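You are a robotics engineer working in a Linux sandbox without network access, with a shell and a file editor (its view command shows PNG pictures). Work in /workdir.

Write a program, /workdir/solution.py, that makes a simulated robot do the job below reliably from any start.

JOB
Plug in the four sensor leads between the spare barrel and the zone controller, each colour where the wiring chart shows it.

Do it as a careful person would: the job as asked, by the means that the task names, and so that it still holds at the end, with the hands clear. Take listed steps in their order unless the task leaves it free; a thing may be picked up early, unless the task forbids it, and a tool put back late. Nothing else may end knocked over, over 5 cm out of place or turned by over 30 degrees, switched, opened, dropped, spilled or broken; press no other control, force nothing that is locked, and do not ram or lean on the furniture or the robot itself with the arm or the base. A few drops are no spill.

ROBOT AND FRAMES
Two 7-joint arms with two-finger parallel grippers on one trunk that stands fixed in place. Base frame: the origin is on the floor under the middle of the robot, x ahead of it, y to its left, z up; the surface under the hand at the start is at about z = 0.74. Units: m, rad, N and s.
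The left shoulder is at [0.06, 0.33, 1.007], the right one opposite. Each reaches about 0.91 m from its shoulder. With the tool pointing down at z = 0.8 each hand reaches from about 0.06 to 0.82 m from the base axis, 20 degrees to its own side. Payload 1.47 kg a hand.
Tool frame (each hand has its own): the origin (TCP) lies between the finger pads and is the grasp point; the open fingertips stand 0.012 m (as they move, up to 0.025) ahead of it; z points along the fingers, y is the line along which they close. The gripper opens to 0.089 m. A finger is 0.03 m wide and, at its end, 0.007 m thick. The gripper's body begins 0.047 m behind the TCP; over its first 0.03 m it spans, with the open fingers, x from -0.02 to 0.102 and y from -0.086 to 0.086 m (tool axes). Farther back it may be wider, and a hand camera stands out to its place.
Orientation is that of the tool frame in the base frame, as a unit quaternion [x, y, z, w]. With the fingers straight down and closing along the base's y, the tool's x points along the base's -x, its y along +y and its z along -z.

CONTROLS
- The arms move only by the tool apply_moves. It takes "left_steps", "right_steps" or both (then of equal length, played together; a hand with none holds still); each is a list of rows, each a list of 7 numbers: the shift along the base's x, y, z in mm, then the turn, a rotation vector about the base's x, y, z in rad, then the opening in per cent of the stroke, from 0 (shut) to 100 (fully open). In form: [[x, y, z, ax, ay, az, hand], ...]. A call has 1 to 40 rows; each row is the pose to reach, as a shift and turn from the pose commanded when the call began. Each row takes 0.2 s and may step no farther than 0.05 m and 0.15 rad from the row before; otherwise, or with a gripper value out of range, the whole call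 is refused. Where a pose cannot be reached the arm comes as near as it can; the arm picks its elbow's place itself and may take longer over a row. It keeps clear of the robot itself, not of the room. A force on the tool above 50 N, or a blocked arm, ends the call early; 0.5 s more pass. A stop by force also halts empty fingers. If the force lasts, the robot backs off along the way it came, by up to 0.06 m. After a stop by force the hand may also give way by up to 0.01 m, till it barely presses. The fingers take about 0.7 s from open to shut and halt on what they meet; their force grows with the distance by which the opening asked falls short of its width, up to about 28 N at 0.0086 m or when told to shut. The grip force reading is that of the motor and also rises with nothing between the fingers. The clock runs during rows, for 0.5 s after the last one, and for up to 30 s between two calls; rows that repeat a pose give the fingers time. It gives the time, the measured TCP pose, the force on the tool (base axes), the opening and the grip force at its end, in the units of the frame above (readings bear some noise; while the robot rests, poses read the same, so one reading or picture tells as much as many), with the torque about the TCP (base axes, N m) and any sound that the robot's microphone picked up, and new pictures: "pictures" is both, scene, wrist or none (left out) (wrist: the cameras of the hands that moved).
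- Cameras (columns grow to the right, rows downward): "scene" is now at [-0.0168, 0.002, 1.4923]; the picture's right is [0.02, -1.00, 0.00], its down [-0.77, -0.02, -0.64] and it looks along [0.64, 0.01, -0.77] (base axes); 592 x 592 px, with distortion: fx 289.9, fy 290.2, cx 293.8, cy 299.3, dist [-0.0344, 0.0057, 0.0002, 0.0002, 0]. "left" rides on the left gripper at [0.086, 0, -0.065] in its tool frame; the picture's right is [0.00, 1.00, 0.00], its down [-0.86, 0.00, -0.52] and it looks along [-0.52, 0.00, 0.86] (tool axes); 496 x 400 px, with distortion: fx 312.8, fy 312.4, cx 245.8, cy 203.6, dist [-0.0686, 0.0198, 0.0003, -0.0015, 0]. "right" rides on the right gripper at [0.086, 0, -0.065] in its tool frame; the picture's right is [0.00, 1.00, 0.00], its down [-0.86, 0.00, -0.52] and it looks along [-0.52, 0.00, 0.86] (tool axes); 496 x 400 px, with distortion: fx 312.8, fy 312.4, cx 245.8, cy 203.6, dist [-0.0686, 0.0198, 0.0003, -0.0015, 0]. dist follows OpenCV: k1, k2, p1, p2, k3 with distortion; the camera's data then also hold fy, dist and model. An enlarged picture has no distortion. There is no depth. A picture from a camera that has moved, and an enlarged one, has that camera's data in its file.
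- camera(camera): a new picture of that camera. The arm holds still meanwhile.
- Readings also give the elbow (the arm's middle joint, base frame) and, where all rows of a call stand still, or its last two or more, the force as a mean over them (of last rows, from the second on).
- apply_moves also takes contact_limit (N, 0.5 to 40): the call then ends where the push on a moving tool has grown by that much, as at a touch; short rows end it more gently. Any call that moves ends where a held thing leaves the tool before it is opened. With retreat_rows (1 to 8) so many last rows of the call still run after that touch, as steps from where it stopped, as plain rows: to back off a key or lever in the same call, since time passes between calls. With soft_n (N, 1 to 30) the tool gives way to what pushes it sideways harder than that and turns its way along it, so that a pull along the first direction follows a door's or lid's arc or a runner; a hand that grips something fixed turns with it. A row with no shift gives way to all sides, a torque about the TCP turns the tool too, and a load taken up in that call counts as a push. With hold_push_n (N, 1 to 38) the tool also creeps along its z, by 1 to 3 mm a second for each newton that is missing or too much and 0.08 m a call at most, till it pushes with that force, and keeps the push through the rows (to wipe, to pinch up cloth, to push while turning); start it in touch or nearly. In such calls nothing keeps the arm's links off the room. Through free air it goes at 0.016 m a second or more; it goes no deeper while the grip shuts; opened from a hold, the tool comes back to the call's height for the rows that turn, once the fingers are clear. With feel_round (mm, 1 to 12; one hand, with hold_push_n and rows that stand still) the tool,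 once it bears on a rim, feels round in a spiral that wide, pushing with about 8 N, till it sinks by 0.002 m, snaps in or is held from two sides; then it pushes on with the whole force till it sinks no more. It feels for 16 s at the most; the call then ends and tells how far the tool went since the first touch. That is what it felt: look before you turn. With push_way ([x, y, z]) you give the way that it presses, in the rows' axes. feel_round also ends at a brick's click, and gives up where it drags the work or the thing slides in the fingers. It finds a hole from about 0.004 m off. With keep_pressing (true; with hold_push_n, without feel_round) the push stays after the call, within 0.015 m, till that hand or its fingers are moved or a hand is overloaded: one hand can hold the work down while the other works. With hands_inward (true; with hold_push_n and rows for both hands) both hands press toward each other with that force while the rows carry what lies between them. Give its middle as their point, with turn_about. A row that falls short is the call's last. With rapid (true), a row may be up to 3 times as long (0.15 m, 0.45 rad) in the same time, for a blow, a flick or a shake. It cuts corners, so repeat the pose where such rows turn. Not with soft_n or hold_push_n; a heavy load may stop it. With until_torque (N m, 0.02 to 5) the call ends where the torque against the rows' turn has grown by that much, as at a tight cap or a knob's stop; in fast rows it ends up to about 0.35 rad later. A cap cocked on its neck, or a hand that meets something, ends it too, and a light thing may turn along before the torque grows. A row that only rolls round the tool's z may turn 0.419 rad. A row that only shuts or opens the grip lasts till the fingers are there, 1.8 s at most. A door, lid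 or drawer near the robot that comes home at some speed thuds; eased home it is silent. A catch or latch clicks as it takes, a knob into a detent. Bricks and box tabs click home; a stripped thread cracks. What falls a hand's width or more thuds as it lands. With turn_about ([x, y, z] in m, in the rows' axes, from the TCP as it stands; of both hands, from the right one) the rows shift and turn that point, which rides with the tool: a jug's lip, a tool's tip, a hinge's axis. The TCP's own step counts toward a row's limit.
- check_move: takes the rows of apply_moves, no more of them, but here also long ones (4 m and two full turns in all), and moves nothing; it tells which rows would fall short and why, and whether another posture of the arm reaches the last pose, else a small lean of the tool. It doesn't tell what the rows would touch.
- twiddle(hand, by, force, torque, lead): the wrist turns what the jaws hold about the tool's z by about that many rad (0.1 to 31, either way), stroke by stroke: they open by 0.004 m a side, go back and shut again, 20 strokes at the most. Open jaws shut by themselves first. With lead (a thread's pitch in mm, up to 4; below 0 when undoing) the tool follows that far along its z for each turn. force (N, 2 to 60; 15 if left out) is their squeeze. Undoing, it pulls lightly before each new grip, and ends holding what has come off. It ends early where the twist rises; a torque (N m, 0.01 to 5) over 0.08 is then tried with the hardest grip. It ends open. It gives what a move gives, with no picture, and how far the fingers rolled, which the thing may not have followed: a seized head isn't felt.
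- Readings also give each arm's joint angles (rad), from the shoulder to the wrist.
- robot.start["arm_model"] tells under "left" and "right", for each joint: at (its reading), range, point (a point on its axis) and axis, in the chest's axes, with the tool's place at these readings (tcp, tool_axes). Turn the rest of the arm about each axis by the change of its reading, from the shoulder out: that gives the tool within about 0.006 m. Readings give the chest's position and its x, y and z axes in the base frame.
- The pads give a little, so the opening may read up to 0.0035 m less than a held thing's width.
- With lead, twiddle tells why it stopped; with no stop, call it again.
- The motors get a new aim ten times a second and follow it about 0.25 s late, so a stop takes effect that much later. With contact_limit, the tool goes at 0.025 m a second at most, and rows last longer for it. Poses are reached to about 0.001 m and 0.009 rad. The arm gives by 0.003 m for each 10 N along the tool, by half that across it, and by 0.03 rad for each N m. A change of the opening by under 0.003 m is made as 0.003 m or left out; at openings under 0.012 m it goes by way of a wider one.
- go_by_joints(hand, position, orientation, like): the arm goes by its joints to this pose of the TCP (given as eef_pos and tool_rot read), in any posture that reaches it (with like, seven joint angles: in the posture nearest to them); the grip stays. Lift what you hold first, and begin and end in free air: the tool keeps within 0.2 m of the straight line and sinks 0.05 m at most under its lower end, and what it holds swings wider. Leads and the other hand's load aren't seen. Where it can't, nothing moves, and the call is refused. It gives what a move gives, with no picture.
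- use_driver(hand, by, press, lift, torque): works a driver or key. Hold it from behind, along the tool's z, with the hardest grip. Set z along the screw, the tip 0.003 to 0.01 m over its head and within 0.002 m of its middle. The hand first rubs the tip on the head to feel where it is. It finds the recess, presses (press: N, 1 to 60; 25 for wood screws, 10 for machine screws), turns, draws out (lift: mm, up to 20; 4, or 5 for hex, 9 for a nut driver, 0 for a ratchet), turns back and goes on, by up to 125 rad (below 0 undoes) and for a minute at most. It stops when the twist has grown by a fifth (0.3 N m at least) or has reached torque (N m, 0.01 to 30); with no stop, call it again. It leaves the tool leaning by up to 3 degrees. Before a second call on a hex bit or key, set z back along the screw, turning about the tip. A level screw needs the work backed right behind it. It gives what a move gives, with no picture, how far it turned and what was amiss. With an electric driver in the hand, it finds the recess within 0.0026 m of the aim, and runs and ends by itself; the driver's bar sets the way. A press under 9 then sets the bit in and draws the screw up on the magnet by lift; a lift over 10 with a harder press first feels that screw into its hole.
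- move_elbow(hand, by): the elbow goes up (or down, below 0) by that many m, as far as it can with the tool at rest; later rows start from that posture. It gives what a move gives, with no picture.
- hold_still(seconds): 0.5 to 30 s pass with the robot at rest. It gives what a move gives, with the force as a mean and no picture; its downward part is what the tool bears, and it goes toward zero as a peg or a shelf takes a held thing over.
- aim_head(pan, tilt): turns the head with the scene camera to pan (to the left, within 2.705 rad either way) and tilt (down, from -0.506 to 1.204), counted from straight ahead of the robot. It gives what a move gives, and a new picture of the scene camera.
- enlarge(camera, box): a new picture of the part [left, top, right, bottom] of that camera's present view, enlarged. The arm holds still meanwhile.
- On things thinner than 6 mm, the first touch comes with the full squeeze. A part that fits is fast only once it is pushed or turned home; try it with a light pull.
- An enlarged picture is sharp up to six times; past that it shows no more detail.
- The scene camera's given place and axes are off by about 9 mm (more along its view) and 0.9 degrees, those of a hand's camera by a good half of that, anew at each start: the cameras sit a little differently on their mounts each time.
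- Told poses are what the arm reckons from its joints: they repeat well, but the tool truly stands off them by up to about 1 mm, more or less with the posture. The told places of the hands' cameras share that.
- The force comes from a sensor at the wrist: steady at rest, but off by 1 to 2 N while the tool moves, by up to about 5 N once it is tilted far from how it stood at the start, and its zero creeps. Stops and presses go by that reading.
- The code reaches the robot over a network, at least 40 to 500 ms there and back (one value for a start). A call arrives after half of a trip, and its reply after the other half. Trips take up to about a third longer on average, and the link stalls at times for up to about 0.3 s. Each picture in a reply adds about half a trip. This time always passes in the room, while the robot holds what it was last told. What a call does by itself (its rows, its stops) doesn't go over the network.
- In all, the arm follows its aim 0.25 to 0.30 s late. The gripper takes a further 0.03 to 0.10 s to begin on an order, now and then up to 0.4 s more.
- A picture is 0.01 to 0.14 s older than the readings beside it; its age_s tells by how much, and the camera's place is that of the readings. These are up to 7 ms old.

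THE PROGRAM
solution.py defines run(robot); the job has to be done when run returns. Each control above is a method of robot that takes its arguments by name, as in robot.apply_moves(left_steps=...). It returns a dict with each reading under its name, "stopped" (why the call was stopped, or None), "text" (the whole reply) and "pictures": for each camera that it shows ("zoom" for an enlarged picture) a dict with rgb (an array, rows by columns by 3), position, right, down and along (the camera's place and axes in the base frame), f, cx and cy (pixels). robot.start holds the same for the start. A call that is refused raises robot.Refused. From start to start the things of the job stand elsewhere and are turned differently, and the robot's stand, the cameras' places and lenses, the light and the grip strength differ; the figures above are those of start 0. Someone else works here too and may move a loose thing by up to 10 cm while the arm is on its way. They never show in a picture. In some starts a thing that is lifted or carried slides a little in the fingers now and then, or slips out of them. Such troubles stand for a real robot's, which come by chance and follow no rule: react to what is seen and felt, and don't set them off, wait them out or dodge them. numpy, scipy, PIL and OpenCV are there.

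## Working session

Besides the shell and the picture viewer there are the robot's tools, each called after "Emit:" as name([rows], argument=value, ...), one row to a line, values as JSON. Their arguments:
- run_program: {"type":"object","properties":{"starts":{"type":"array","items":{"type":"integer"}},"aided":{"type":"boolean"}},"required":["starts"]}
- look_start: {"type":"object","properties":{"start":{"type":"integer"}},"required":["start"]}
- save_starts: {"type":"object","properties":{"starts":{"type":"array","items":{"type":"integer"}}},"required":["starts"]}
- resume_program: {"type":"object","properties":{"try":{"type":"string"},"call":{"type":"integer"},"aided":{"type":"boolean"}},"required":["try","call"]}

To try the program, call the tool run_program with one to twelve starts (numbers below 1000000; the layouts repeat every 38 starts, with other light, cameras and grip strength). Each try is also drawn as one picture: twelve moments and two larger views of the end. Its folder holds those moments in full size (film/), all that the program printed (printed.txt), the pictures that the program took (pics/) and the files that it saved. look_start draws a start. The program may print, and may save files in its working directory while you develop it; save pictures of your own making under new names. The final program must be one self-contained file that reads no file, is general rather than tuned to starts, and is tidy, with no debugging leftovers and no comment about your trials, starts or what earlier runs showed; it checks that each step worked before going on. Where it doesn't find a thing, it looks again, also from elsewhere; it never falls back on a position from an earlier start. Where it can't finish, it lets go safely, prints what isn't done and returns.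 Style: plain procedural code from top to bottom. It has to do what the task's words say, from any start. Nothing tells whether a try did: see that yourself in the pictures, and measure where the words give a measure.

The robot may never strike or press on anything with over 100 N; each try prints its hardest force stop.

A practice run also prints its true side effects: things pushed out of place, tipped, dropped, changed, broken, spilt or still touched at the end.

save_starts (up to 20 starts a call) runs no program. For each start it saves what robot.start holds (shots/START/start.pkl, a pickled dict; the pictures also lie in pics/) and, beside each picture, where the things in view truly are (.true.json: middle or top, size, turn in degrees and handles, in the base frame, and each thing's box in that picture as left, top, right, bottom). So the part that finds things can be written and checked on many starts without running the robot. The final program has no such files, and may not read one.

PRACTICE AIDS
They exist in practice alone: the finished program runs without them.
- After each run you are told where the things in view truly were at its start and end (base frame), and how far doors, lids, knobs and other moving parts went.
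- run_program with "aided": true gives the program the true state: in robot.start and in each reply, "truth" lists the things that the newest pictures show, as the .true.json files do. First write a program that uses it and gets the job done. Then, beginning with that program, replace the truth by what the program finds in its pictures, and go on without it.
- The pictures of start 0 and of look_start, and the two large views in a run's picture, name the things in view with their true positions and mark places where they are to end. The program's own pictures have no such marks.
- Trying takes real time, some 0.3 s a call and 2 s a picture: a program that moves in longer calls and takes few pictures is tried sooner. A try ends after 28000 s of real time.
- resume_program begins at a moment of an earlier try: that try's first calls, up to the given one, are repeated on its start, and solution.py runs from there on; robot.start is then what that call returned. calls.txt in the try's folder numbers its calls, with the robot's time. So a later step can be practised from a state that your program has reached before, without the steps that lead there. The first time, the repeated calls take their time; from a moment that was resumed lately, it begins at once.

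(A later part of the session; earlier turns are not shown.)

```bash
cd /workdir; cat src/p1_*.py src/p2_*.py
```

```text
"""Plugs the four sensor leads in between the spare barrel and the zone controller."""
import collections
import itertools

import cv2
import numpy as np
from scipy import ndimage
from scipy.optimize import least_squares, linear_sum_assignment
from scipy.sparse.csgraph import dijkstra
from scipy.spatial.transform import Rotation

BENCH_Z = 0.740
PLUG_Z = BENCH_Z + 0.0065          # axis of a plug that lies on the bench


# ---------------------------------------------------------------- geometry and pictures

def unit(angle):
    """Level unit vector for a heading in degrees."""
    return np.array([np.cos(np.radians(angle)), np.sin(np.radians(angle)), 0.0])


def wrap(angle):
    return (angle + 180.0) % 360.0 - 180.0


def place(points, poses):
    """Points of a thing (n, 3) at each of its poses (..., [x, y, heading]) in the base frame."""
    poses = np.asarray(poses, float)[..., None, :]
    cos, sin = np.cos(np.radians(poses[..., 2])), np.sin(np.radians(poses[..., 2]))
    x, y, z = np.asarray(points, float).T
    return np.stack([poses[..., 0] + cos * x - sin * y, poses[..., 1] + sin * x + cos * y, z + 0 * cos], -1)


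def grid(centre, spans, steps):
    """All combinations of values within spans of centre."""
    axes = [c + s * np.arange(-round(w / s), round(w / s) + 1) for c, w, s in zip(centre, spans, steps)]
    return np.stack(np.meshgrid(*axes, indexing="ij"), -1).reshape(-1, len(axes))


def axes_of(view):
    return np.array([view["right"], view["down"], view["along"]], float)


def project(view, points):
    """Pixels (column, row) of points in a picture."""
    local = (np.asarray(points) - view["position"]) @ axes_of(view).T
    depth = np.maximum(local[..., 2], 1e-3)
    x, y = local[..., 0] / depth, local[..., 1] / depth
    if view.get("dist") is not None:
        k1, k2, p1, p2, k3 = view["dist"]
        r = x * x + y * y
        gain = 1 + r * (k1 + r * (k2 + r * k3))
        x, y = x * gain + 2 * p1 * x * y + p2 * (r + 2 * x * x), y * gain + p1 * (r + 2 * y * y) + 2 * p2 * x * y
    return np.stack([view["cx"] + view["f"] * x, view["cy"] + view.get("fy", view["f"]) * y], -1)


def sample(image, pixels):
    """Values of a one-channel image at pixels (..., [column, row])."""
    return ndimage.map_coordinates(image, [pixels[..., 1], pixels[..., 0]], order=1, mode="nearest")


def blur(image, sigma):
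    return cv2.GaussianBlur(image.astype(np.float32), (0, 0), sigma)


def correlation(values, pattern):
    values = values - values.mean(-1, keepdims=True)
    pattern = pattern - pattern.mean()
    return values @ pattern / (np.linalg.norm(values, axis=-1) * np.linalg.norm(pattern) + 1e-9)


# ---------------------------------------------------------------- barrel, controller and chart
# A fixture's frame: origin on the floor under the middle of its row of sockets, x into the sockets.

SOCKETS = {"barrel": "1234", "controller": "ABCD"}
PITCH = {"barrel": 0.066, "controller": 0.058}
SOCKET_Z = {"barrel": BENCH_Z + 0.062, "controller": BENCH_Z + 0.038}
HALF_WIDTH = {"barrel": 0.147, "controller": 0.123}
FOOT = {"barrel": 0.026, "controller": 0.0}      # where it begins on the bench, behind the sockets
fixtures = {}    # pose [x, y, heading] of each, once found
station = {}     # the bench's front edge (x) and left end (y), and the wiring that the chart shows
COLOURS = ("red", "yellow", "green", "white")


def socket_points(fixture):
    return np.array([[0.0, (1.5 - k) * PITCH[fixture], SOCKET_Z[fixture]] for k in range(4)])


def fixture_pattern(fixture):
    """Points on the fixture's front and top, and about how bright each is."""
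    points, shades = [], []
    for y in np.arange(-HALF_WIDTH[fixture] + 0.003, HALF_WIDTH[fixture], 0.006):
        side = min(abs(y - socket_points(fixture)[:, 1]))
        if fixture == "controller":
            spots = [(0, z, 0.0 if side < 0.024 and 0.074 < z < 0.102 else 0.15) for z in np.arange(0.004, 0.112, 0.008)]
            spots += [(x, 0.125, 1.0 if side < 0.017 and 0.01 < x < 0.038 else 0.8) for x in np.arange(0.004, 0.06, 0.008)]
            spots += [(-0.005, 0.0, 0.3), (-0.012, 0.0, 0.3)]
        else:
            spots = [(0, z, 0.65 if side < 0.02 else 0.2) for z in np.arange(0.05, 0.1, 0.008)]
            spots += [(x, 0.102, 0.65 if side < 0.006 else 0.95) for x in np.arange(0.004, 0.033, 0.008) if side < 0.02]
            spots += [(0.07, 0.105, 0.1 if abs(y) > 0.132 else 0.55), (0.055, 0.1, 0.1 if abs(y) > 0.132 else 0.55)]
            spots += [(0.02, 0.0, 0.3), (0.012, 0.0, 0.3)]
        points += [[x, y, BENCH_Z + z] for x, z, _ in spots]
        shades += [shade for _, _, shade in spots]
    return np.array(points), np.array(shades)


def find_fixture(view, fixture):
    """Rough pose of a fixture in the head camera's picture, and how well it matches."""
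    points, shades = fixture_pattern(fixture)
    grey = blur(view["rgb"].min(2), view["f"] * 0.003)
    pose = [0.58, 0.0, 0.0]
    for spans, steps in (((0.22, 0.45, 0), (0.006, 0.006, 1)), ((0.012, 0.012, 12), (0.002, 0.002, 2))):
        poses = grid(pose, spans, steps)
        scores = np.concatenate([correlation(sample(grey, project(view, place(points, part))), shades) for part in np.array_split(poses, 40)])
        pose = poses[scores.argmax()]
    return pose, scores.max()


def find_sockets(view, fixture, pose):
    """Exact pose of a fixture from its four holes in a hand camera's picture, and how well they match."""
    radii = np.repeat([0.0009, 0.0023, 0.004, 0.0058], 8)
    turn = np.arange(32) * np.pi / 4 + np.repeat(np.arange(4), 8) * np.pi / 8
    rings = np.stack([0 * radii, radii * np.cos(turn), radii * np.sin(turn)], -1)
    shades = np.repeat([0.3, 1.0, 0.0, 0.0] if fixture == "controller" else [0.0, 0.4, 1.0, 1.0], 8)
    points = (socket_points(fixture)[:, None] + rings).reshape(-1, 3)
    grey, best = blur(view["rgb"].mean(2), 0.6), np.r_[pose, 0.0]
    for spans, steps in (((0.045, 0.04, 4, 0), (0.0015, 0.001, 1, 1)), ((0.004, 0.001, 1, 0.003), (0.0005, 0.0005, 0.25, 0.0005))):
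        poses = grid(best, spans, steps)
        scores = np.concatenate([
            correlation(sample(grey, project(view, place(points, part[:, :3]) + part[:, None, 3:] * [0, 0, 1])).reshape(-1, 4, 32),
                        shades).mean(1) for part in np.array_split(poses, 40)])
        best = poses[scores.argmax()]
    return best[:3], scores.max()


def find_edge(view, pose):
    """Where the bench's top ends in front of the controller."""
    x, y = np.meshgrid(np.arange(pose[0] - 0.42, pose[0] - 0.2, 0.002), pose[1] + np.linspace(-0.15, 0.4, 56), indexing="ij")
    light = np.log(sample(blur(view["rgb"][..., 2], 0.7), project(view, np.stack([x, y, BENCH_Z + 0 * x], -1))) + 20)
    shade = np.percentile(light, 70, axis=1)
    like_top = shade > np.median(shade[-30:]) - 0.25
    return x[np.flatnonzero(np.r_[True, ~like_top[1:-30]]).max(), 0]


def is_blue(rgb):
    red, green, blue = np.moveaxis(rgb.astype(np.float32) + 4, -1, 0)
    return (blue > 1.16 * red) & (blue > 0.97 * green) & (blue > 45)


def find_end(view, pose):
    """Where the blue bench ends, left of the barrel, and the table beside it begins."""
    x, y = np.meshgrid(pose[0] - np.linspace(0.1, 0.28, 30), pose[1] + np.arange(0.1, 0.5, 0.002))
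    blue = sample(np.float32(is_blue(view["rgb"])), project(view, np.stack([x, y, BENCH_Z + 0 * x], -1)))
    return y[np.cumsum(blue.mean(1) - 0.4).argmax(), 0]


def glyph_shape(mask):
    x, y, width, height = cv2.boundingRect(mask)
    return blur(cv2.resize(mask[y:y + height, x:x + width].astype(np.float32), (16, 24), interpolation=cv2.INTER_AREA), 1.0).ravel()


def read_glyphs(masks, names):
    """Which of the names each glyph shows; every name occurs once."""
    match = [[correlation(glyph_shape(mask), glyph_shape(cv2.putText(
        np.zeros((140, 140), np.uint8), name, (20, 110), cv2.FONT_HERSHEY_SIMPLEX, 4, 1, 18))) for name in names] for mask in masks]
    rows, columns = linear_sum_assignment(match, maximize=True)
    return columns, np.array(match)[rows, columns].min()


def read_chart(view, middle):
    """For each colour the socket (0 to 3) on the barrel and on the controller; None if the chart isn't legible."""
    z, y = np.meshgrid(np.arange(0.25, -0.25, -0.001), np.arange(0.35, -0.35, -0.001), indexing="ij")
    pixels = project(view, middle + np.stack([0 * y, y, z], -1)).astype(np.float32)
    sheet = cv2.remap(view["rgb"], pixels, None, cv2.INTER_LINEAR).astype(np.float32)
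    light = blur(sheet.max(2), 0.8)
    paper = cv2.morphologyEx(light, cv2.MORPH_CLOSE, np.ones((25, 25)))
    ink = cv2.morphologyEx(np.uint8((light < 0.5 * paper) & (paper > 0.55 * np.percentile(light, 90))), cv2.MORPH_OPEN, np.ones((3, 3)))
    count, labels, boxes, centres = cv2.connectedComponentsWithStats(ink)
    glyphs = []
    for k in range(1, count):
        left, top, width, height = boxes[k, :4]
        around = np.s_[max(top - 5, 0):top + height + 5, max(left - 9, 0):left + width + 9]
        beside = labels[around] != k
        if (22 < height < 48 and 5 < width < height and ink[around][beside].mean() < 0.03
                and np.percentile(light[around][beside], 30) > 0.6 * paper[around].max()):
            glyphs.append(k)
    columns = [sorted((j for j in glyphs if abs(centres[j, 0] - centres[k, 0]) < 20), key=lambda j: centres[j, 1]) for k in glyphs]
    columns = sorted({tuple(column) for column in columns if len(column) == 4}, key=lambda column: centres[column[0], 0])
    if len(columns) != 2:
        return None
    (digits, digit_match), (letters, letter_match) = [
        read_glyphs([np.uint8(labels == k) for k in column], names) for column, names in zip(columns, SOCKETS.values())]
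    bars = []
    for start, end in zip(centres[list(columns[0])], centres[list(columns[1])]):
        line = np.linspace(start, end, 41)[8:-8]
        strips = np.log(np.array([[np.median(sample(sheet[..., c], line + [0, dz])) for c in range(3)] for dz in range(-6, 7)]) + 6)
        strips = strips - np.log(np.median(sheet[light > 0.9 * np.percentile(light, 90)], 0) + 6)
        tints = -np.diff(strips)
        bars.append(tints[np.linalg.norm(tints, axis=1).argmax()])
    wanted = np.array([[1.4, 0.0], [0.2, 1.2], [-1.1, 0.5], [0.0, 0.0]])
    rows = linear_sum_assignment(np.linalg.norm(wanted[:, None] - np.array(bars), axis=2))[1]
    if min(digit_match, letter_match) < 0.3:
        return None
    return {colour: {"barrel": int(digits[row]), "controller": int(letters[row])} for colour, row in zip(COLOURS, rows)}
```

```bash
cd /workdir; cat src/p3_*.py src/p4_*.py
```

```text
# ---------------------------------------------------------------- hand cameras

# Edges of a wide open finger: from, to (mm, tool frame) and the way off the finger.
FINGER_EDGES = [((14.9, 52.0, -3.0), (14.9, 51.9, 10.0), (0, 1, 0)), ((14.9, 47.4, 11.9), (14.9, 50.4, 11.9), (0, 0, 1)),
                ((11.0, 44.1, 10.9), (-11.0, 44.2, 10.9), (0, -1, 0)), ((-15.5, 44.9, 7.0), (-15.5, 44.9, -16.0), (0, -1, 0))]


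def corrected(view, error):
    """The picture with its camera shifted and turned by a mounting error, given in the camera's axes."""
    axes = axes_of(view)
    right, down, along = Rotation.from_rotvec(error[3:]).as_matrix() @ axes
    return dict(view, position=view["position"] + error[:3] @ axes, right=right, down=down, along=along)


def fit_mount(view):
    """A hand camera's mounting error from a picture of its open fingers (camera's place in the tool frame).
    Also gives how clearly the fingers stand out."""
    rows = [np.array([a + share * (b - a), b - a, off]) * [1, side, 1] / 1000
            for a, b, off in np.array(FINGER_EDGES) for side in (1, -1) for share in np.linspace(0, 1, 8)]
    points, along, off = np.moveaxis(np.array(rows), 1, 0)
    pixels = project(view, points)
    across = (project(view, points + 0.1 * along) - pixels)[:, ::-1] * [1, -1]
    across *= np.sign(np.sum(across * (project(view, points + off) - pixels), 1))[:, None]
    across /= np.linalg.norm(across, axis=1, keepdims=True)
    grey, shift, roll = blur(view["rgb"].max(2), 0.8), np.zeros(3), 0.0
    for span, step, rolls, gap in ((0.018, 0.001, [0], 3), (0.003, 0.0005, range(-4, 5), 2), (0.0008, 0.0002, (-0.5, 0, 0.5), 1.2)):
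        shifts, best = grid(shift, (span,) * 3, (step,) * 3), (-np.inf,)
        for angle in roll + 0.004 * np.array(rolls):
            pixels = project(corrected(view, np.array([0, 0, 0, 0, 0, angle])), points - shifts[:, None])
            inside = sample(grey, pixels - gap * across)
            rise = sample(grey, pixels + gap * across) - inside
            contrast = (rise / (abs(rise) + 60)).mean(1)
            if contrast.max() > best[0]:
                best = contrast.max(), shifts[contrast.argmax()], angle
        clearness, shift, roll = best
    return np.r_[axes_of(view) @ shift, 0, 0, roll], clearness


# ---------------------------------------------------------------- leads on the bench
# A plug's frame: origin in the middle of its coloured body, x toward the pin.

HUES = {"red": (8, 30, 0.25, 0.8), "yellow": (76, 24, 0.45, 1.0), "green": (140, 35, 0.2, 0.6)}
CELL = 0.001


def patch(xs, ys):
    """Points at plug height, given in millimetres."""
    return np.array([[x / 1000, y / 1000, PLUG_Z] for x in xs for y in ys])


def colour_layers(tint, contrast):
    """How much each cell looks like each lead, from its log colour against the whole bench and against the bench around it."""
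    a, b = tint[..., 0] - tint[..., 1], tint[..., 1] - tint[..., 2]
    strength, hue = np.hypot(a, b), np.degrees(np.arctan2(b, a))
    layers = {name: np.clip((strength - low) / (high - low), 0, 1) * (abs(wrap(hue - middle)) < width)
              for name, (middle, width, low, high) in HUES.items()}
    pale = np.minimum((contrast[..., 0] - 0.15) / 0.3, (contrast[..., 0] - contrast[..., 2] - 0.08) / 0.12)
    layers["white"] = np.clip(pale, 0, 1) * np.clip((0.7 - strength) / 0.15, 0, 1) * (b > -0.05)
    return {name: ndimage.grey_opening(layer.astype(np.float32), (2, 2)) for name, layer in layers.items()}


def disc(diameter):
    return cv2.getStructuringElement(cv2.MORPH_ELLIPSE, (diameter, diameter))


def in_frame(points, pose):
    """Level coordinates of points as seen from a pose: ahead, and to the left."""
    offset = np.asarray(points)[..., :2] - pose[:2]
    return offset @ unit(pose[2])[:2], offset @ unit(pose[2] + 90)[:2]


def with_taken(bench):
    """The map with a layer for where anything lies."""
    return dict(bench, taken=np.float32(np.any([bench["other"]] + [bench[colour] > 0.4 for colour in COLOURS], 0)))


def bench_map(views, low, high):
    """The bench between two corners as seen from straight above, with one layer for each lead."""
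    x, y = np.meshgrid(np.arange(low[0], high[0], CELL), np.arange(low[1], high[1], CELL), indexing="ij")
    points = np.stack([x, y, np.full_like(x, PLUG_Z)], -1)
    tint, margin, blue = np.zeros(points.shape, np.float32), np.zeros(x.shape), np.zeros(x.shape, bool)
    for view in views:
        pixels = project(view, points).astype(np.float32)
        inside = np.minimum(pixels, np.array(view["rgb"].shape[1::-1]) - 1 - pixels).min(-1)
        rgb = cv2.remap(blur(view["rgb"], 0.6), pixels, None, cv2.INTER_LINEAR)
        bare = view["rgb"][is_blue(view["rgb"])]
        if len(bare) > 500:
            best = inside > margin
            tint[best] = np.log((rgb[best] + 6) / (np.median(bare, 0) + 6))
            margin[best], blue[best] = inside[best], is_blue(rgb)[best]
    unseen = margin <= 0
    hidden = unseen | (x < station["edge"] - 0.008)
    for fixture, pose in fixtures.items():
        ahead, left = in_frame(points, pose)
        hidden |= (ahead > FOOT[fixture] - 0.006) & (abs(left) < HALF_WIDTH[fixture] + 0.018)
    tint[hidden] = 0
    around = cv2.medianBlur(np.clip(128 + 60 * tint, 0, 255).astype(np.uint8), 49)
    contrast = np.where(hidden[..., None], 0, tint - (around.astype(np.float32) - 128) / 60)
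    layers = colour_layers(tint, contrast)
    foreign = ~blue & ~hidden & (x > station["edge"] + 0.006)
    other = cv2.dilate(cv2.morphologyEx(np.uint8(foreign | unseen), cv2.MORPH_OPEN, disc(41)) & foreign, disc(5)) > 0
    layers["white"][cv2.dilate(np.uint8(other), disc(31)) > 0] = 0
    layers["yellow"][y > station["end"] - 0.01] = 0
    other &= y < station["end"] - 0.02
    for layer in layers.values():
        bulky = cv2.dilate(cv2.morphologyEx(np.uint8((layer > 0.3) | unseen), cv2.MORPH_OPEN, disc(37)), disc(15)) > 0
        layer[bulky] = 0
    return with_taken({"low": np.array(low[:2]), "points": points, "other": other, "tint": tint,
                       "dark": np.clip((-contrast.max(-1) - 0.2) / 0.5, 0, 1), **layers})


def cells(bench, points):
    """Where points lie in a map, as (column, row)."""
    return ((np.asarray(points)[..., :2] - bench["low"]) / CELL)[..., ::-1]


def layer_at(bench, layer, points, poses):
    """Mean of a map's layer over a patch of points, for each of the patch's poses."""
    return sample(layer, cells(bench, place(points, poses))).mean(-1)


def find_plugs(bench, colour):
    """Plugs of one colour in a map, the clearest first: each as [x, y, heading]."""
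    body, dark, thick = blur(bench[colour], 1.5), blur(bench["dark"], 1.0), blur(bench[colour], 3.5)
    cord = cv2.dilate(body, disc(9))
    parts = ((body, patch(range(-12, 13, 3), (-4.5, 0, 4.5)), 1.0),
             (body, patch(range(-12, 13, 4), (-10, 10)), -0.5),
             (body, patch((-18, 18), (-5, -3, 3, 5)), -0.4),
             (dark, patch((-22, -20, -18), (0,)), 0.5),
             (cord, patch((-38, -34), (0,)), 0.08),
             (cord, patch((34, 38), (0,)), -0.08))
    found = []
    while thick.max() > 0.72 and len(found) < 12:
        row, column = np.unravel_index(thick.argmax(), thick.shape)
        cv2.circle(thick, (int(column), int(row)), 9, 0, -1)
        pose = [*bench["points"][row, column, :2], 0.0]
        for spans, steps in (((0.009, 0.009, 180), (0.003, 0.003, 12)), ((0.003, 0.003, 12), (0.001, 0.001, 3)),
                             ((0.001, 0.001, 3), (0.0005, 0.0005, 1))):
            poses = grid(pose, spans, steps)
            scores = sum(weight * layer_at(bench, layer, points, poses) for layer, points, weight in parts)
            pose = poses[scores.argmax()]
        found.append((scores.max(), pose))
    plugs = []
    for score, pose in sorted(found, key=lambda item: -item[0]):
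        if score > 0.8 and all(np.linalg.norm(pose[:2] - other[:2]) > 0.012 for other in plugs):
            plugs.append(pose)
    return np.array(plugs).reshape(-1, 3)


def find_cable(bench, colour):
    """Poses along the middle of a lead's cable, every few millimetres; each heads one way or the other along it.
    Short bits, such as bright pins, are left out."""
    soft = blur(bench[colour], 2.0)
    slope_x, slope_y = np.gradient(soft)
    across = 0.5 * np.arctan2(blur(2 * slope_x * slope_y, 5.0), blur(slope_x ** 2 - slope_y ** 2, 5.0))
    seen = soft > 0.25
    poses = np.c_[bench["points"][seen][:, :2], np.degrees(across[seen]) + 90]
    middle, left, right, far = [layer_at(bench, soft, patch(xs, ys), poses) for xs, ys in (
        ((0,), (0,)), ((0,), (1,)), ((0,), (-1,)), ((-3, 3), (-6, 6)))]
    line = layer_at(bench, soft, patch(range(-9, 10, 3), (0,)), poses)
    poses = poses[(middle >= left) & (middle >= right) & (far < 0.4 * middle) & (line > 0.2)]
    poses = poses[np.unique(np.floor(poses[:, :2] / 0.004), axis=0, return_index=True)[1]]
    apart = np.linalg.norm(poses[:, None, :2] - poses[:, :2], axis=2)
    return poses[((apart > 0.016) & (apart < 0.028)).sum(1) > 1]


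def trace(cable, starts):
    """How far each pose of a cable is from the nearest of the starts, along the cable."""
    points = np.r_[starts[:, :2], cable[:, :2]]
    gaps = np.linalg.norm(points[:, None] - points, axis=2)
    return dijkstra(gaps + 4 * np.maximum(gaps - 0.016, 0) + 1e-6, indices=range(len(starts)), min_only=True)[len(starts):]


def crossings(bench, upper, lower):
    """In how many places the one lead lies on top of the other, which shows on both sides of it."""
    below = blur(bench[lower], 0.8)
    found = (blur(bench[upper], 0.8) > 0.6) & (below < 0.25) & (cv2.dilate(below, disc(21)) > 0.5)
    poses = bench["points"][found][:, None] * [1, 1, 0] + grid((0, 0, 90), (0, 0, 90), (1, 1, 10))
    sides = [[layer_at(bench, below, patch(side * np.array(xs), (0,)), poses) for side in (1, -1)] for xs in ((5, 7, 9), (10, 13, 16))]
    broken = layer_at(bench, below, patch((0,), range(-6, 7)), poses) < 0.1
    found[found] = ((np.min(sides, 1).max(0) > 0.5) & broken).any(1)
    return cv2.connectedComponents(cv2.dilate(np.uint8(found), disc(9)))[0] - 1
```

```bash
cd /workdir; cat src/p5_*.py src/dev_a.py
```

```text
# ---------------------------------------------------------------- moving and looking

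FIXTURES = {"left": "barrel", "right": "controller"}     # which hand serves which
SIDE = {"left": 1.0, "right": -1.0}
PARKED = {hand: np.array([0.30, 0.46 * side, BENCH_Z + 0.31, 0.0, 6.0]) for hand, side in SIDE.items()}
arms = {}        # for each hand: the commanded pose [x, y, z, yaw, lean], rotation and grip, and its camera's error
head = {}        # the head camera's error, and a wide picture from where it now looks
latest = {}      # the last readings
snaps = []       # times at which a plug was heard to snap in


def tool_rotation(yaw, lean):
    """Fingers down, camera behind as seen along yaw; lean tips the fingers forward (degrees)."""
    return Rotation.from_euler("ZY", [yaw, 180.0 - lean], degrees=True)


def measured_pose(hand):
    yaw, pitch, _ = (Rotation.from_quat(latest[hand + "_tool_rot"]) * tool_rotation(0, 0).inv()).as_euler("ZYX", degrees=True)
    return np.r_[latest[hand + "_eef_pos"], arms[hand]["pose"][3] + wrap(yaw - arms[hand]["pose"][3]), -pitch]


def take_readings(hand):
    """Goes on from where the hand is measured to be, as the robot does after a stop."""
    arms[hand].update(pose=measured_pose(hand), rotation=Rotation.from_quat(latest[hand + "_tool_rot"]))


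def rows_along(hand, poses):
    arm = arms[hand]
    return [[*(1000 * (pose[:3] - arm["pose"][:3])).tolist(),
             *(tool_rotation(*pose[3:]) * arm["rotation"].inv()).as_rotvec().tolist(), float(arm["grip"])] for pose in poses]


def apply_moves(robot, **arguments):
    latest.update(robot.apply_moves(**arguments))
    if "snap" in latest["text"].partition("heard:")[2]:
        snaps.append(latest["time"])


def move_hands(robot, goals, step=0.035, settle=0, pushing=False, **options):
    """Moves hands in straight lines to their goals, each [x, y, z, yaw, lean]. Tells whether the move ran to its end."""
    starts = np.array([arms[hand]["pose"] for hand in goals])
    ways = np.array(list(goals.values())) - starts
    count = int(max(np.linalg.norm(ways[:, :3], axis=1).max() / step, np.linalg.norm(ways[:, 3:], axis=1).max() / 7.0)) + 1
    shares = np.r_[np.linspace(0, 1, count + 1)[1:], np.ones(settle)]
    for part in np.array_split(shares, max(len(shares) // 40, int(abs(ways[:, 3]).max() // 160)) + 1):
        paths = {hand: start + np.outer(part, way) for hand, start, way in zip(goals, starts, ways)}
        apply_moves(robot, **{hand + "_steps": rows_along(hand, path) for hand, path in paths.items()}, **options)
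        cut_short = bool(latest["stopped"]) or "out of reach" in latest["text"]
        for hand, path in paths.items():
            arms[hand].update(pose=path[-1], rotation=tool_rotation(*path[-1, 3:]))
            if cut_short or (not pushing and np.linalg.norm(latest[hand + "_eef_pos"] - path[-1, :3]) > 0.002):
                take_readings(hand)
        if cut_short:
            return False
    return True


def move(robot, hand, position=None, yaw=None, lean=None, grip=None, **options):
    """Moves one hand; what isn't given stays."""
    arm = arms[hand]
    arm["grip"] = arm["grip"] if grip is None else grip
    goal = [old if new is None else new for old, new in zip((arm["pose"][:3], *arm["pose"][3:]), (position, yaw, lean))]
    return move_hands(robot, {hand: np.hstack(goal)}, **options)


def hand_view(robot, hand):
    return corrected(robot.camera(camera=hand)["pictures"][hand], arms[hand]["error"])


def way_between(start, goal):
    """The two legs from one pose to another. A long turn is over after the first, well away from the goal."""
    share = 1.0 if abs(goal[3] - start[3]) > 90 else 0.55
    return [start + [0.55, 0.55, 0.55, share, 1.0] * (goal - start), goal]


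def rehearse(robot, legs):
    """Tells whether the arms can make these moves, each (hand, pose), one after the other. The hands' lean stays."""
    rows, changes = {hand + "_steps": [] for hand in SIDE}, {hand: np.zeros(5) for hand in SIDE}
    for moving, pose in legs:
        changes[moving] = pose - arms[moving]["pose"]
        for hand, change in changes.items():
            rows[hand + "_steps"].append([*(1000 * change[:3]).tolist(), 0.0, 0.0, float(np.radians(change[3])), arms[hand]["grip"]])
    return "fall short" not in robot.check_move(**rows)["text"]


def park(robot, hands=tuple(SIDE)):
    """Takes the hands up and aside, out of the head camera's way."""
    away = {hand: PARKED[hand] for hand in hands if np.linalg.norm(arms[hand]["pose"][:3] - PARKED[hand][:3]) > 0.005}
    if not away:
        return
    move_hands(robot, {hand: way_between(spot, arms[hand]["pose"])[0] for hand, spot in away.items()}, step=0.025)
    move_hands(robot, away)
    for hand, spot in away.items():
        joints = np.array(latest[hand + "_joint angles"])
        usual = arms[hand].setdefault("parked", joints)
        if np.linalg.norm(arms[hand]["pose"][:3] - spot[:3]) > 0.005 or abs(joints - usual).max() > 0.25:
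            move(robot, hand, [*arms[hand]["pose"][:2], spot[2]])
            try:
                latest.update(robot.go_by_joints(hand=hand, position=spot[:3].tolist(), like=usual.tolist(),
                                                 orientation=tool_rotation(*spot[3:]).as_quat().tolist()))
            except robot.Refused:
                move_hands(robot, {hand: spot})
            else:
                arms[hand]["pose"] = spot
                take_readings(hand)


def calibrate(robot, hand, position):
    """Finds how the hand's camera truly sits, from its open fingers against the bench."""
    move(robot, hand, position, yaw=0.0, lean=0.0, grip=100, settle=4)
    view = robot.camera(camera=hand)["pictures"][hand]
    to_tool = Rotation.from_quat(latest[hand + "_tool_rot"]).inv()
    right, down, along = to_tool.apply(axes_of(view))
    arms[hand]["error"], clearness = fit_mount(
        dict(view, position=to_tool.apply(view["position"] - latest[hand + "_eef_pos"]), right=right, down=down, along=along))
    return clearness


def head_zoom(robot, wide, points):
    """An enlarged picture of the head camera that takes in these points."""
    pixels = np.clip(project(wide, points), 0, np.array(wide["rgb"].shape[1::-1]) - 1)
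    box = [int(v) for v in (*pixels.min(0), *pixels.max(0))]
    return corrected(robot.enlarge(camera="scene", box=box)["pictures"]["zoom"], head["error"])


def find_station(robot):
    """Finds the barrel and the controller, sets the cameras right and reads the chart. Tells whether all that worked."""
    for pan, tilt in ((0.0, 0.95), (0.2, 0.85), (-0.2, 0.85)):
        park(robot)
        wide = robot.aim_head(pan=pan, tilt=tilt)["pictures"]["scene"]
        rough = {fixture: find_fixture(wide, fixture) for fixture in SOCKETS}
        if min(match for _, match in rough.values()) < 0.6:
            continue
        fixtures.clear()
        for hand, fixture in FIXTURES.items():
            pose = rough[fixture][0]
            for ahead, left in ((-0.24, 0.0), (-0.20, -0.08 * SIDE[hand]), (-0.27, -0.04 * SIDE[hand])):
                if calibrate(robot, hand, place([[ahead, left, BENCH_Z + 0.09]], pose)[0]) > 0.35:
                    break
            for ahead, height in ((-0.107, 0.158), (-0.125, 0.15), (-0.09, 0.17)):
                move(robot, hand, place([[ahead, 0, BENCH_Z + height]], pose)[0], lean=20.0, settle=4)
                exact, match = find_sockets(hand_view(robot, hand), fixture, pose)
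                if match > 0.55:
                    fixtures[fixture] = exact
                    break
            park(robot)
        if len(fixtures) < 2:
            continue
        told, true = [np.array([[*poses[fixture][:2], BENCH_Z + 0.09] for fixture in SOCKETS])
                      for poses in ({name: pose for name, (pose, _) in rough.items()}, fixtures)]
        head["error"] = least_squares(lambda e: np.r_[(project(corrected(wide, e), true) - project(wide, told)).ravel(),
                                                      e / ([0.005] * 3 + [0.01] * 3)], np.zeros(6), x_scale=0.01).x
        head["wide"] = corrected(wide, head["error"])
        station.update(edge=find_edge(head["wide"], fixtures["controller"]), end=find_end(head["wide"], fixtures["barrel"]))
        chart = np.r_[true.mean(0)[:2], BENCH_Z + 0.24] + 0.19 * unit(fixtures["controller"][2])
        station["wiring"] = read_chart(head_zoom(robot, head["wide"], chart + [[0, y, z] for y in (-0.28, 0.28) for z in (-0.2, 0.2)]), chart)
        if station["wiring"]:
            return True
    return False


import pickle, re
MOST_STEPS=16
LOG=open('log.txt','w')
def log(*a): print(*a,file=LOG,flush=True)
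def extra(r):
    out=[]
    for l in r['text'].split('\n'):
        if l.startswith(('left_','right_','time','chest','head','left joints','right joints','stops so far')): continue
        out.append('STOP'+l[10:17] if 'changed by as much as was asked' in l else l[:200])
    return out
TRACE=[None]
def ypr(r,h): return (Rotation.from_quat(r[h+'_tool_rot'])*tool_rotation(0,0).inv()).as_euler('ZYX',degrees=True)
class Spy:
    def __init__(s,r): s.r=r; s.start=r.start; s.Refused=r.Refused; s.n=0
    def __getattr__(s,k):
        def f(**a):
            try: r=getattr(s.r,k)(**a)
            except s.r.Refused as e: log('  REFUSED',k,str(e)[:200]); EV.append('REFUSED'); raise
            s.n+=1; NC[0]=s.n
            if k=='go_by_joints': log('   ',s.n,'by joints',a['hand'],extra(r))
            if k=='apply_moves':
                h='left' if 'left_steps' in a else 'right'; two='+r'+str(r['right_eef_pos'])+str(r['right_opening']) if len([x for x in a if 'steps' in x])>1 else ''; o=' '.join(f'{x[:4]}{v}' for x,v in a.items() if 'steps' not in x and x!='push_way')
                if TRACE[0]:
                    t,w,rest,L=TRACE[0]; d=(np.array(r[h+'_eef_pos'])-t)*1000; F=np.array(r[h+'_contact_force'])-rest
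                    L.append((d[0],d[1],d[2],-F[0],'snap' in r['text'],F[1],F[2],*ypr(r,h),*r[h+'_ft_torque']))
                    if r['stopped']: log('   ',s.n,extra(r))
                elif extra(r) or a[h+'_steps'][-1][6]==0 and not o: log('   ',s.n,h[0],o,r[h+'_eef_pos'],' '.join('%.0f'%v for v in ypr(r,h)),'o',r[h+'_opening'],two,*extra(r))
            return r
        return f
SHOTS=[]; NC=[0]; EV=[]; PRESS=[]; MAPS=[]
def shot(b,text,marks=(),lines=()):
    im=np.ascontiguousarray(np.clip(np.exp(b['tint'])*[90,125,160],0,255).astype(np.uint8))
    for p,col in marks:
        q=cells(b,place(patch((0,35),(0,)),p[:3])).astype(int); cv2.arrowedLine(im,tuple(map(int,q[0])),tuple(map(int,q[1])),col,3)
    for p,q in lines: cv2.line(im,*[tuple(map(int,cells(b,x))) for x in (p,q)],(0,255,255),1)
    im=np.ascontiguousarray(im[::-1,::-1][20:,40:-40]); cv2.putText(im,f'{len(SHOTS)} {text}',(5,im.shape[0]-6),0,.9,(255,255,255),2); SHOTS.append(im)
    H,W=SHOTS[0].shape[:2]; M=np.zeros((H*((len(SHOTS)+3)//4),W*4,3),np.uint8)
    for k,i in enumerate(SHOTS): M[k//4*H:k//4*H+H,k%4*W:k%4*W+W]=i[:H,:W]
    cv2.imwrite('maps.png',cv2.resize(M,None,fx=.45,fy=.45,interpolation=cv2.INTER_AREA)[...,::-1])
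def f3(p): return None if p is None else '(%.3f %.3f %.0f)'%tuple(p[:3])
def wspot(G):
    if len(G)<2: return None
    a,b=G; return waiting_spot(a,G[a],b,PARKED[b],above(G[b],'plug'))[1]
_next=next_plan
def next_plan(bench,standing):
    pickle.dump(dict(fixtures=fixtures,station=station,head=head['error'],errors={h:arms[h]['error'] for h in SIDE},parked={h:arms[h].get('parked') for h in SIDE},plugged=plugged,standing=standing,setbacks=setbacks,landings=landings,tries={(getattr(a,"__name__",a),c):n for (a,c),n in tries.items() if a},call=NC[0]),open(f'state{len(SHOTS)}.pkl','wb'))
    P=c,a,A=_next(bench,standing); n=len(SHOTS)
    if a is None: log(n,'call',NC[0],'END',sorted(standing-plugged)); shot(bench,'end'); return P
    tag=A[0][0]+a.__name__[0].upper(); EV.append(tag)
    if a.__name__=='connect':
        log(n,'call',NC[0],tag,'%.2f'%c,*[h+f3(g) for h,g in A[1].items()],f3(W:=wspot(A[1]))); shot(bench,tag+' '+list(A[1])[0],[(g,(255,0,255)) for g in A[1].values()]+([] if W is None else [(W,(0,255,255))]))
    elif a.__name__=='lay_anew':
        log(n,'call',NC[0],tag,'%.2f'%c,A[1],f3(A[2]),*map(f3,A[4:])); shot(bench,tag+' '+A[1],[(A[2],(255,0,255)),(A[5],(0,255,255))],[A[4:]])
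    else: log(n,'call',NC[0],tag,'%.2f'%c,A[1],*map(f3,A[2:])); shot(bench,tag+' '+A[1],[(p,(255,128,0)) for p in A[2:]])
    return P
def spy_on(name,tag):
    f=globals()[name]
    def g(*a,**k):
        r=f(*a,**k)
        if r is None or r is False: log('  FAILED',name); EV.append(tag)
        return r
    globals()[name]=g
_press=press
def press(robot,hand,touch,way,rest):
    L=[]; TRACE[0]=(touch,way,rest,L); n=NC[0]; r=_press(robot,hand,touch,way,rest); TRACE[0]=None
    log('  press',n,hand[0],r,' '.join('%.0f/%.0f%s'%(x[0],x[3],'*'*x[4]) for x in L),'| yz',*['%.1f,%.1f'%x[1:3] for x in (L[0],L[len(L)//2],L[-1])])
    PRESS.append((n,hand,r,L)); pickle.dump(PRESS,open('press.pkl','wb'))
    if not r: EV.append('x')
    return r
spy_on('rehearse','(reh)'); spy_on('hover','(hover)'); spy_on('look_closely','(look)'); spy_on('take','(take)'); spy_on('plug_in','(plug)'); spy_on('carry_plugs','(carry)'); spy_on('lower','(low)')
_run=run
def run(robot):
    robot=Spy(robot); _run(robot); log(fixtures,station)
    print(len(plugged),' '.join(EV),latest['time'])
```

```bash
cd /workdir; cat src/p6_*.py
```

```text
# ---------------------------------------------------------------- taking, laying down and plugging in
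# A grasp is the pose [x, y, yaw] of the TCP, on a "plug" or on a "cable". Its yaw counts the wrist's full turns.

LEAN = {"plug": 6.0, "cable": 0.0}                             # keeps the gripper's body off the controller
GRIP_Z = {"plug": BENCH_Z + 0.027, "cable": BENCH_Z + 0.0255}  # fingertips just clear of the bench
WIDTHS = {"plug": (0.0105, 0.015), "cable": (0.0008, 0.006)}   # openings that mean it is held
BESIDE = {"plug": 13, "cable": 7}                              # from here to 20 mm aside the fingers need room
GRIP_BACK = 0.012                  # from the middle of a plug's body back to the TCP
CORD_BACK = 0.025                  # and back to where its cable begins
PIN_TIP = 0.039                    # from the TCP to the tip of the pin
HOVER_Z = BENCH_Z + 0.11
WAIT_Z = HOVER_Z + 0.05            # a hand at this height leaves room for the other one close beside it
GAP = 25                           # opening for taking and letting go, per cent
HAND_OUTLINE = np.array([[x, side * y, 0] for side in (1, -1) for x, y in
                         ((0.04, 0.018), (0.02, 0.062), (-0.03, 0.062), (-0.07, 0.05), (-0.11, 0.035))])
plugged = set()                    # (colour, hand) for each plug that is home
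setbacks = []                      # (hand, pose) for each grasp that led to nothing
tries = collections.Counter()      # for each lead, how often an action was done on it, or a hand took it first
landings = []                      # (colour, place) for each time that a lead was laid anew


def shifted(poses, ahead):
    """Poses moved along their headings."""
    turn = np.radians(poses[..., 2])
    return poses + np.stack([ahead * np.cos(turn), ahead * np.sin(turn), 0 * turn], -1)


def bearing(start, end):
    return np.degrees(np.arctan2(end[..., 1] - start[..., 1], end[..., 0] - start[..., 0]))


def distance(start, end):
    return np.linalg.norm(end[..., :2] - start[..., :2], axis=-1)


def shoulder(hand):
    return np.array([0.06, 0.33 * SIDE[hand]])


def wrist_cost(hand, poses):
    """Nothing where the wrist turns freely to each pose's yaw, a little where the elbow has to help, else infinite.
    Far over on the other hand's side the elbow can't help."""
    turn = abs(poses[..., 2] - bearing(shoulder(hand), poses) - 172.0 * SIDE[hand])
    return np.where(turn < np.where(poses[..., 1] * SIDE[hand] > -0.06, 196, 176), 0.003 * np.maximum(turn - 175, 0), np.inf)


def reach_left(hand, poses, height=HOVER_Z):
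    """How far each pose is from the ends of the arm's reach."""
    farthest = np.sqrt(0.737 ** 2 - (height - 0.713) ** 2) - 0.045
    return np.minimum(farthest - distance(shoulder(hand), shifted(poses, -0.02)), distance(shoulder(hand), poses) - 0.2)


def leeway(hand, poses):
    """How far the hand, down at the bench at each pose, stays from the fixtures, the trunk and the ends of its reach."""
    least = np.minimum(reach_left(hand, poses), poses[..., 0] - 0.187)
    for fixture, pose in fixtures.items():
        ahead, left = in_frame(place(HAND_OUTLINE, poses), pose)
        least = np.minimum(least, np.maximum(-0.003 - ahead, abs(left) - HALF_WIDTH[fixture] - 0.04).min(-1))
    return least


def off_line(points, start, end):
    """How far points are from the line between start and end, as seen from above."""
    way = end[..., :2] - start[..., :2]
    share = np.sum((points[..., :2] - start[..., :2]) * way, -1) / np.sum(way * way, -1)
    return distance(points, start[..., :2] + np.clip(share, 0, 1)[..., None] * way)


def room_to_spare(waiter, spots, worker, start, goal):
    """For each spot where one hand may wait, by how much it clears the other hand and arm on their way from start to goal.
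    The waiting hand is the higher one, so its forearm needs less room."""
    via = way_between(start, goal)[0]
    spots, path = spots[:, None], np.r_[np.linspace(start, via, 5)[:-1], np.linspace(via, goal, 4)][:, [0, 1, 3]]
    gaps = [off_line(shifted(one, -back), other, shifted(other, -0.08)) - 0.12
            for one, other in ((spots, path), (path, spots)) for back in (0.0, 0.08)]
    return np.min(gaps + [off_line(spots, path, shoulder(worker)) - 0.145, off_line(path, spots, shoulder(waiter)) - 0.10], (0, 2))


def above(grasp, part):
    """Pose of the hand when it hovers over a grasp."""
    return np.array([*grasp[:2], HOVER_Z, grasp[2], LEAN[part]])


def waiting_spot(first, grasp, second, start, goal, spare=0.0):
    """Where the first hand best waits with the plug taken at grasp while the second goes for the other plug: (cost, pose).
    Going sideways, and back by as much as the lift shortens the lead, drags the other plug least."""
    spots = grid(grasp, (0.225, 0.225, 0), (0.015, 0.015, 1))
    ahead, left = in_frame(spots, grasp)
    able = ((reach_left(first, spots, WAIT_Z) > 0.0) & (room_to_spare(first, spots, second, start, goal) > spare) & (distance(spots, goal) < 0.36)
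            & (spots[:, 0] > max(station["edge"], 0.2)) & (spots[:, 0] < fixtures["controller"][0] - 0.04))
    cost = np.where(able, wrist_cost(first, spots) + 0.3 * abs(left) + abs(ahead + 0.025)
                    + 2 * np.maximum(left * np.sign(in_frame(goal, grasp)[1]), 0), np.inf)
    return cost.min(), spots[cost.argmin()]


def hindrance(bench, hand, part, poses, spare=0.0):
    """A cost for each grasp: the share of the fingers' room that is taken; infinite where the hand doesn't fit."""
    aside = np.linspace(BESIDE[part], 20, 5)
    taken = layer_at(bench, bench["taken"], patch(range(-15, 19, 3), np.r_[aside, -aside]), poses)
    return np.where(leeway(hand, poses) > spare, taken, np.inf)


def astride(cable):
    """Grasps along a cable, each set so that the fingers straddle the whole stretch between them, even in a bend."""
    near = np.float32(distance(cable[:, None], cable) < 0.016)
    inward = near @ cable[:, :2] / near.sum(1, keepdims=True) - cable[:, :2]
    across = shifted(cable * [0, 0, 1] + [0, 0, 90], 1.0)[:, :2]
    return np.c_[cable[:, :2] + 1.3 * np.sum(inward * across, 1, keepdims=True) * across, cable[:, 2]]


def holds(hand, part):
    return arms[hand]["grip"] == 0 and WIDTHS[part][0] < latest[hand + "_opening"] < WIDTHS[part][1]


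def carry(robot, hand, position, yaw=None):
    """A move that ends if the hand meets something or the lead catches."""
    return move(robot, hand, position, yaw, step=0.02, contact_limit=6)


def carry_plugs(robot, goals):
    return move_hands(robot, goals, step=0.02, contact_limit=6) and all(holds(hand, "plug") for hand in goals)


def lower(robot, hand, spot, height, within=0.003):
    """Brings the fingers gently down to the bench. Tells whether they got there."""
    if carry(robot, hand, [*spot[:2], height + 0.016]):
        move(robot, hand, [*spot[:2], height], step=0.002, settle=1, contact_limit=3)
    return latest[hand + "_eef_pos"][2] < height + within


def let_go(robot, hand):
    """Opens the fingers a little and lifts the hand straight off."""
    move(robot, hand, grip=GAP)
    move(robot, hand, [*arms[hand]["pose"][:2], max(HOVER_Z, arms[hand]["pose"][2] + 0.04)], step=0.015)


def make_room(robot, hand, goal):
    """If the other hand holds a plug, takes it up and aside so that this hand can go to a pose and down from there.
    Tells whether there is room."""
    other = next(other for other in SIDE if other != hand)
    if not holds(other, "plug"):
        return True
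    start, now = arms[hand]["pose"], arms[other]["pose"]
    legs = [(hand, pose) for pose in (*way_between(start, goal), goal - [0, 0, HOVER_Z - GRIP_Z["plug"], 0, 0])]
    if now[2] > WAIT_Z - 0.01 and room_to_spare(other, now[None, [0, 1, 3]], hand, start, goal)[0] > -0.015 and rehearse(robot, legs):
        return True
    for spare in (0.0, 0.02, 0.045, 0.07):
        cost, spot = waiting_spot(other, arms[other]["taken_at"], hand, start, goal, spare)
        pose = np.r_[spot[:2], WAIT_Z, now[3:]]
        if cost < np.inf and rehearse(robot, [(other, pose + np.r_[0.012 * unit(bearing(pose, goal)), 0, 0])] + legs):
            return carry_plugs(robot, {other: pose})
    return False


def hover(robot, hand, part, grasp):
    """Brings the hand over a grasp, with the fingers a little open. Tells whether it got there."""
    start, goal = arms[hand]["pose"], above(grasp, part)
    arms[hand]["grip"] = GAP
    via, _ = way_between(start, goal)
    return (make_room(robot, hand, goal) and (distance(start, goal) < 0.1 or move_hands(robot, {hand: via}))
            and move_hands(robot, {hand: goal}, step=0.02, settle=3))


def look_closely(robot, hand, colour, part, grasp):
    """Hovers over a grasp and finds it anew with the hand's camera. Gives the grasp as seen, or None.
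    A plug is sought farther afield if the other hand has lifted its mate, which may have dragged it along."""
    within, turned = (0.1, 100) if any(holds(other, "plug") for other in SIDE) else (0.03, 45)
    for _ in range(5):
        if not hover(robot, hand, part, grasp):
            return None
        bench = bench_map([hand_view(robot, hand)], grasp[:2] - within - 0.06, grasp[:2] + within + 0.06)
        if part == "plug":
            seen = shifted(find_plugs(bench, colour), -GRIP_BACK)
        else:
            seen = astride(find_cable(bench, colour))
            seen = np.r_[seen, seen + [0, 0, 180]]
        off, turn = distance(grasp, seen), wrap(seen[:, 2] - grasp[2])
        seen[:, 2] = grasp[2] + turn
        taken = hindrance(bench, hand, part, seen)
        able = (off < within) & (abs(turn) < turned) & (taken < 0.15)
        if not able.any():
            return None
        best = np.where(able, off + abs(turn) / 2000 + 0.5 * taken, np.inf).argmin()
        grasp = seen[best]
        if off[best] < 0.012 and abs(turn[best]) < 12:
            return grasp if move(robot, hand, [*grasp[:2], HOVER_Z], grasp[2]) else None
    return None


def take(robot, hand, colour, part, grasp):
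    """Grips a lead's plug or cable and lifts it a little. Tells whether that worked."""
    seen = look_closely(robot, hand, colour, part, grasp)
    if seen is not None:
        if lower(robot, hand, seen, GRIP_Z[part]):
            move(robot, hand, grip=0)
            arms[hand].update(taken_at=seen, above_plug=latest[hand + "_eef_pos"][2] - PLUG_Z)
            if holds(hand, part) and carry(robot, hand, [*seen[:2], HOVER_Z]) and holds(hand, part):
                return True
            lower(robot, hand, seen, GRIP_Z[part] + 0.003)
        let_go(robot, hand)
    setbacks.append((hand, grasp))
    return False


def lay_down(robot, hand, part, spot):
    """Lays what the hand holds on the bench, at a pose or as near to it as the hand gets."""
    if holds(hand, part):
        if not (carry(robot, hand, [*arms[hand]["pose"][:2], max(HOVER_Z, arms[hand]["pose"][2])])
                and carry(robot, hand, [*spot[:2], HOVER_Z], spot[2])):
            spot = arms[hand]["pose"]
        lower(robot, hand, spot, GRIP_Z[part] + 0.003)
    let_go(robot, hand)


def lay_anew(robot, colour, hand, grasp, lift, top, release):
    """Takes a lead by its cable, up to lift, where the loose ends hang free, and over to top;
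    then draws it down to release so that they trail behind."""
    if not take(robot, hand, colour, "cable", grasp):
        return
    landings.append((colour, top))
    if carry(robot, hand, lift):
        carry(robot, hand, top, release[2])
    if holds(hand, "cable") and not latest["stopped"] and arms[hand]["pose"][2] > top[2] - 0.05:
        top = arms[hand]["pose"][:3]
        low = np.r_[release[:2], GRIP_Z["cable"] + 0.04]
        move(robot, hand, top + [0.6, 0.6, 0.4] * (low - top), step=0.012)
        move(robot, hand, low, step=0.012)
        lower(robot, hand, release, GRIP_Z["cable"] + 0.003)
        let_go(robot, hand)
    else:
        lay_down(robot, hand, "cable", arms[hand]["taken_at"])


def rake(robot, colour, hand, spot):
    """Sets the shut fingers down behind a cable that lies too close to a fixture, and draws it forward."""
    setbacks.append((hand, spot))
    if (move(robot, hand, [*shifted(spot, -0.03)[:2], HOVER_Z], spot[2], 20.0, 0, settle=2) and carry(robot, hand, [*spot[:2], HOVER_Z])
            and lower(robot, hand, spot, BENCH_Z + 0.0285, 0.005)):
        carry(robot, hand, [*shifted(spot, -0.07)[:2], latest[hand + "_eef_pos"][2] + 0.0007])
    move(robot, hand, [*arms[hand]["pose"][:2] - 0.005 * unit(spot[2])[:2], HOVER_Z], step=0.015)
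    move(robot, hand, grip=GAP)


def force_on(hand):
    return np.array(latest[hand + "_contact_force"], float)


def press(robot, hand, touch, way, rest):
    """Pushes the held plug ahead in small steps; gives way to side forces and keeps the hand from tilting, so that the pin doesn't jam.
    Tells whether it snapped in; gives up where the pin bears on the rim or the push gets too hard."""
    aligned, since_snap = arms[hand]["pose"][3:], len(snaps)
    for _ in range(30):
        force, pose = force_on(hand) - rest, measured_pose(hand)
        push, depth = -force @ way, (pose[:3] - touch) @ way
        if since_snap > 2 or push > (11 if depth < 0.006 and not snaps else 27) or depth > 0.0195:
            break
        change = np.r_[0.002 * way + 0.0003 * (force + push * way), np.clip(aligned - pose[3:], -0.5, 0.5)]
        if not move_hands(robot, {hand: arms[hand]["pose"] + change}, settle=2, pushing=True):
            break
        since_snap += bool(snaps)
    move(robot, hand, latest[hand + "_eef_pos"], *aligned, step=0.005, settle=1, pushing=True)
    return bool(snaps)


def seated_pose(colour, hand):
    """Pose of a lead's plug when it is home in the fixture that this hand serves."""
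    fixture = FIXTURES[hand]
    pose = fixtures[fixture]
    return shifted(np.r_[place(socket_points(fixture), pose)[station["wiring"][colour][fixture], :2], pose[2]], -0.013)


def before_socket(colour, hand, back, rise=0.0):
    """Pose of the hand when the pin of its plug is so far before its socket, and so far above it."""
    x, y, heading = shifted(seated_pose(colour, hand), 0.013 - PIN_TIP - back)
    return np.array([x, y, SOCKET_Z[FIXTURES[hand]] + arms[hand]["above_plug"] + rise, heading, LEAN["plug"]])


def bring_to_sockets(robot, colour, hands):
    """Carries the held plugs to just before their sockets. Two hands first part sideways, then finish turning."""
    middle = np.mean([before_socket(colour, hand, 0.11) for hand in hands], 0)
    clear = {hand: np.array([middle[0], middle[1] + 0.15 * SIDE[hand] * (len(hands) - 1), HOVER_Z, *middle[3:]]) for hand in hands}
    legs = [{hand: arms[hand]["pose"] + [0, 1, 0, 0.3, 1] * (clear[hand] - arms[hand]["pose"]) for hand in hands}, clear]
    legs += [{hand: before_socket(colour, hand, back, rise) for hand in hands} for back, rise in ((0.04, 0.03), (0.018, 0.0))]
    return all(carry_plugs(robot, goals) for goals in legs)


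def plug_in(robot, colour, hand):
    """Pushes the held plug home, feeling for the hole if need be. Tells whether it went home; it is still held then."""
    pose = before_socket(colour, hand, 0.0)
    touch, way = pose[:3], unit(pose[3])
    pin = PIN_TIP * way - [0, 0, arms[hand]["above_plug"]]
    for radius in (0, 5, 9):
        move(robot, hand, touch - 0.012 * way, *pose[3:], step=0.003, settle=3)
        if not holds(hand, "plug"):
            return False
        rest = force_on(hand)
        snaps.clear()
        move(robot, hand, touch + 0.003 * way, step=0.0015, settle=2, contact_limit=3, pushing=True)
        touch = touch + min((latest[hand + "_eef_pos"] - touch) @ way, 0) * way
        if radius:
            apply_moves(robot, **{hand + "_steps": [[0.0] * 7] * 2}, hold_push_n=9, feel_round=radius, push_way=way.tolist())
            take_readings(hand)
            tilted = (arms[hand]["rotation"] * tool_rotation(*pose[3:]).inv()).apply(pin)
            move(robot, hand, arms[hand]["pose"][:3] + tilted - pin, *pose[3:], settle=2, pushing=True)
        if press(robot, hand, touch, way, rest):
            return True
    move(robot, hand, touch - 0.02 * way, *pose[3:], step=0.003)
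    return False


def plug_held(robot, colour, hands, going=True):
    """Plugs in what the hands hold before the sockets; what doesn't go in is laid back on the bench."""
    for hand in hands:
        going = going and plug_in(robot, colour, hand)
        if going:
            plugged.add((colour, hand))
            let_go(robot, hand)
        else:
            x, y, _, yaw, _ = arms[hand]["pose"]
            lay_down(robot, hand, "plug", [fixtures["controller"][0] - 0.17, y, yaw])


def connect(robot, colour, grasps):
    """Takes a lead's loose plugs, one in each hand, and plugs them in."""
    first, *rest = grasps
    tries[first, colour] += 1
    if not take(robot, first, colour, "plug", grasps[first]):
        return
    for second in rest:
        if not take(robot, second, colour, "plug", grasps[second]):
            park(robot, [second])
            lay_down(robot, first, "plug", arms[first]["taken_at"])
            return
    plug_held(robot, colour, grasps, bring_to_sockets(robot, colour, grasps))


def press_again(robot, colour, hand):
    """Grips a plug that stands in its socket without having snapped in, and plugs it in afresh."""
    arms[hand].update(grip=GAP, above_plug=GRIP_Z["plug"] - PLUG_Z)
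    pose = before_socket(colour, hand, -0.005)
    if move_hands(robot, {hand: pose + [0, 0, 0.08, 0, 0]}) and carry(robot, hand, pose[:3]):
        move(robot, hand, grip=0)
    plug_held(robot, colour, [hand], holds(hand, "plug"))
```

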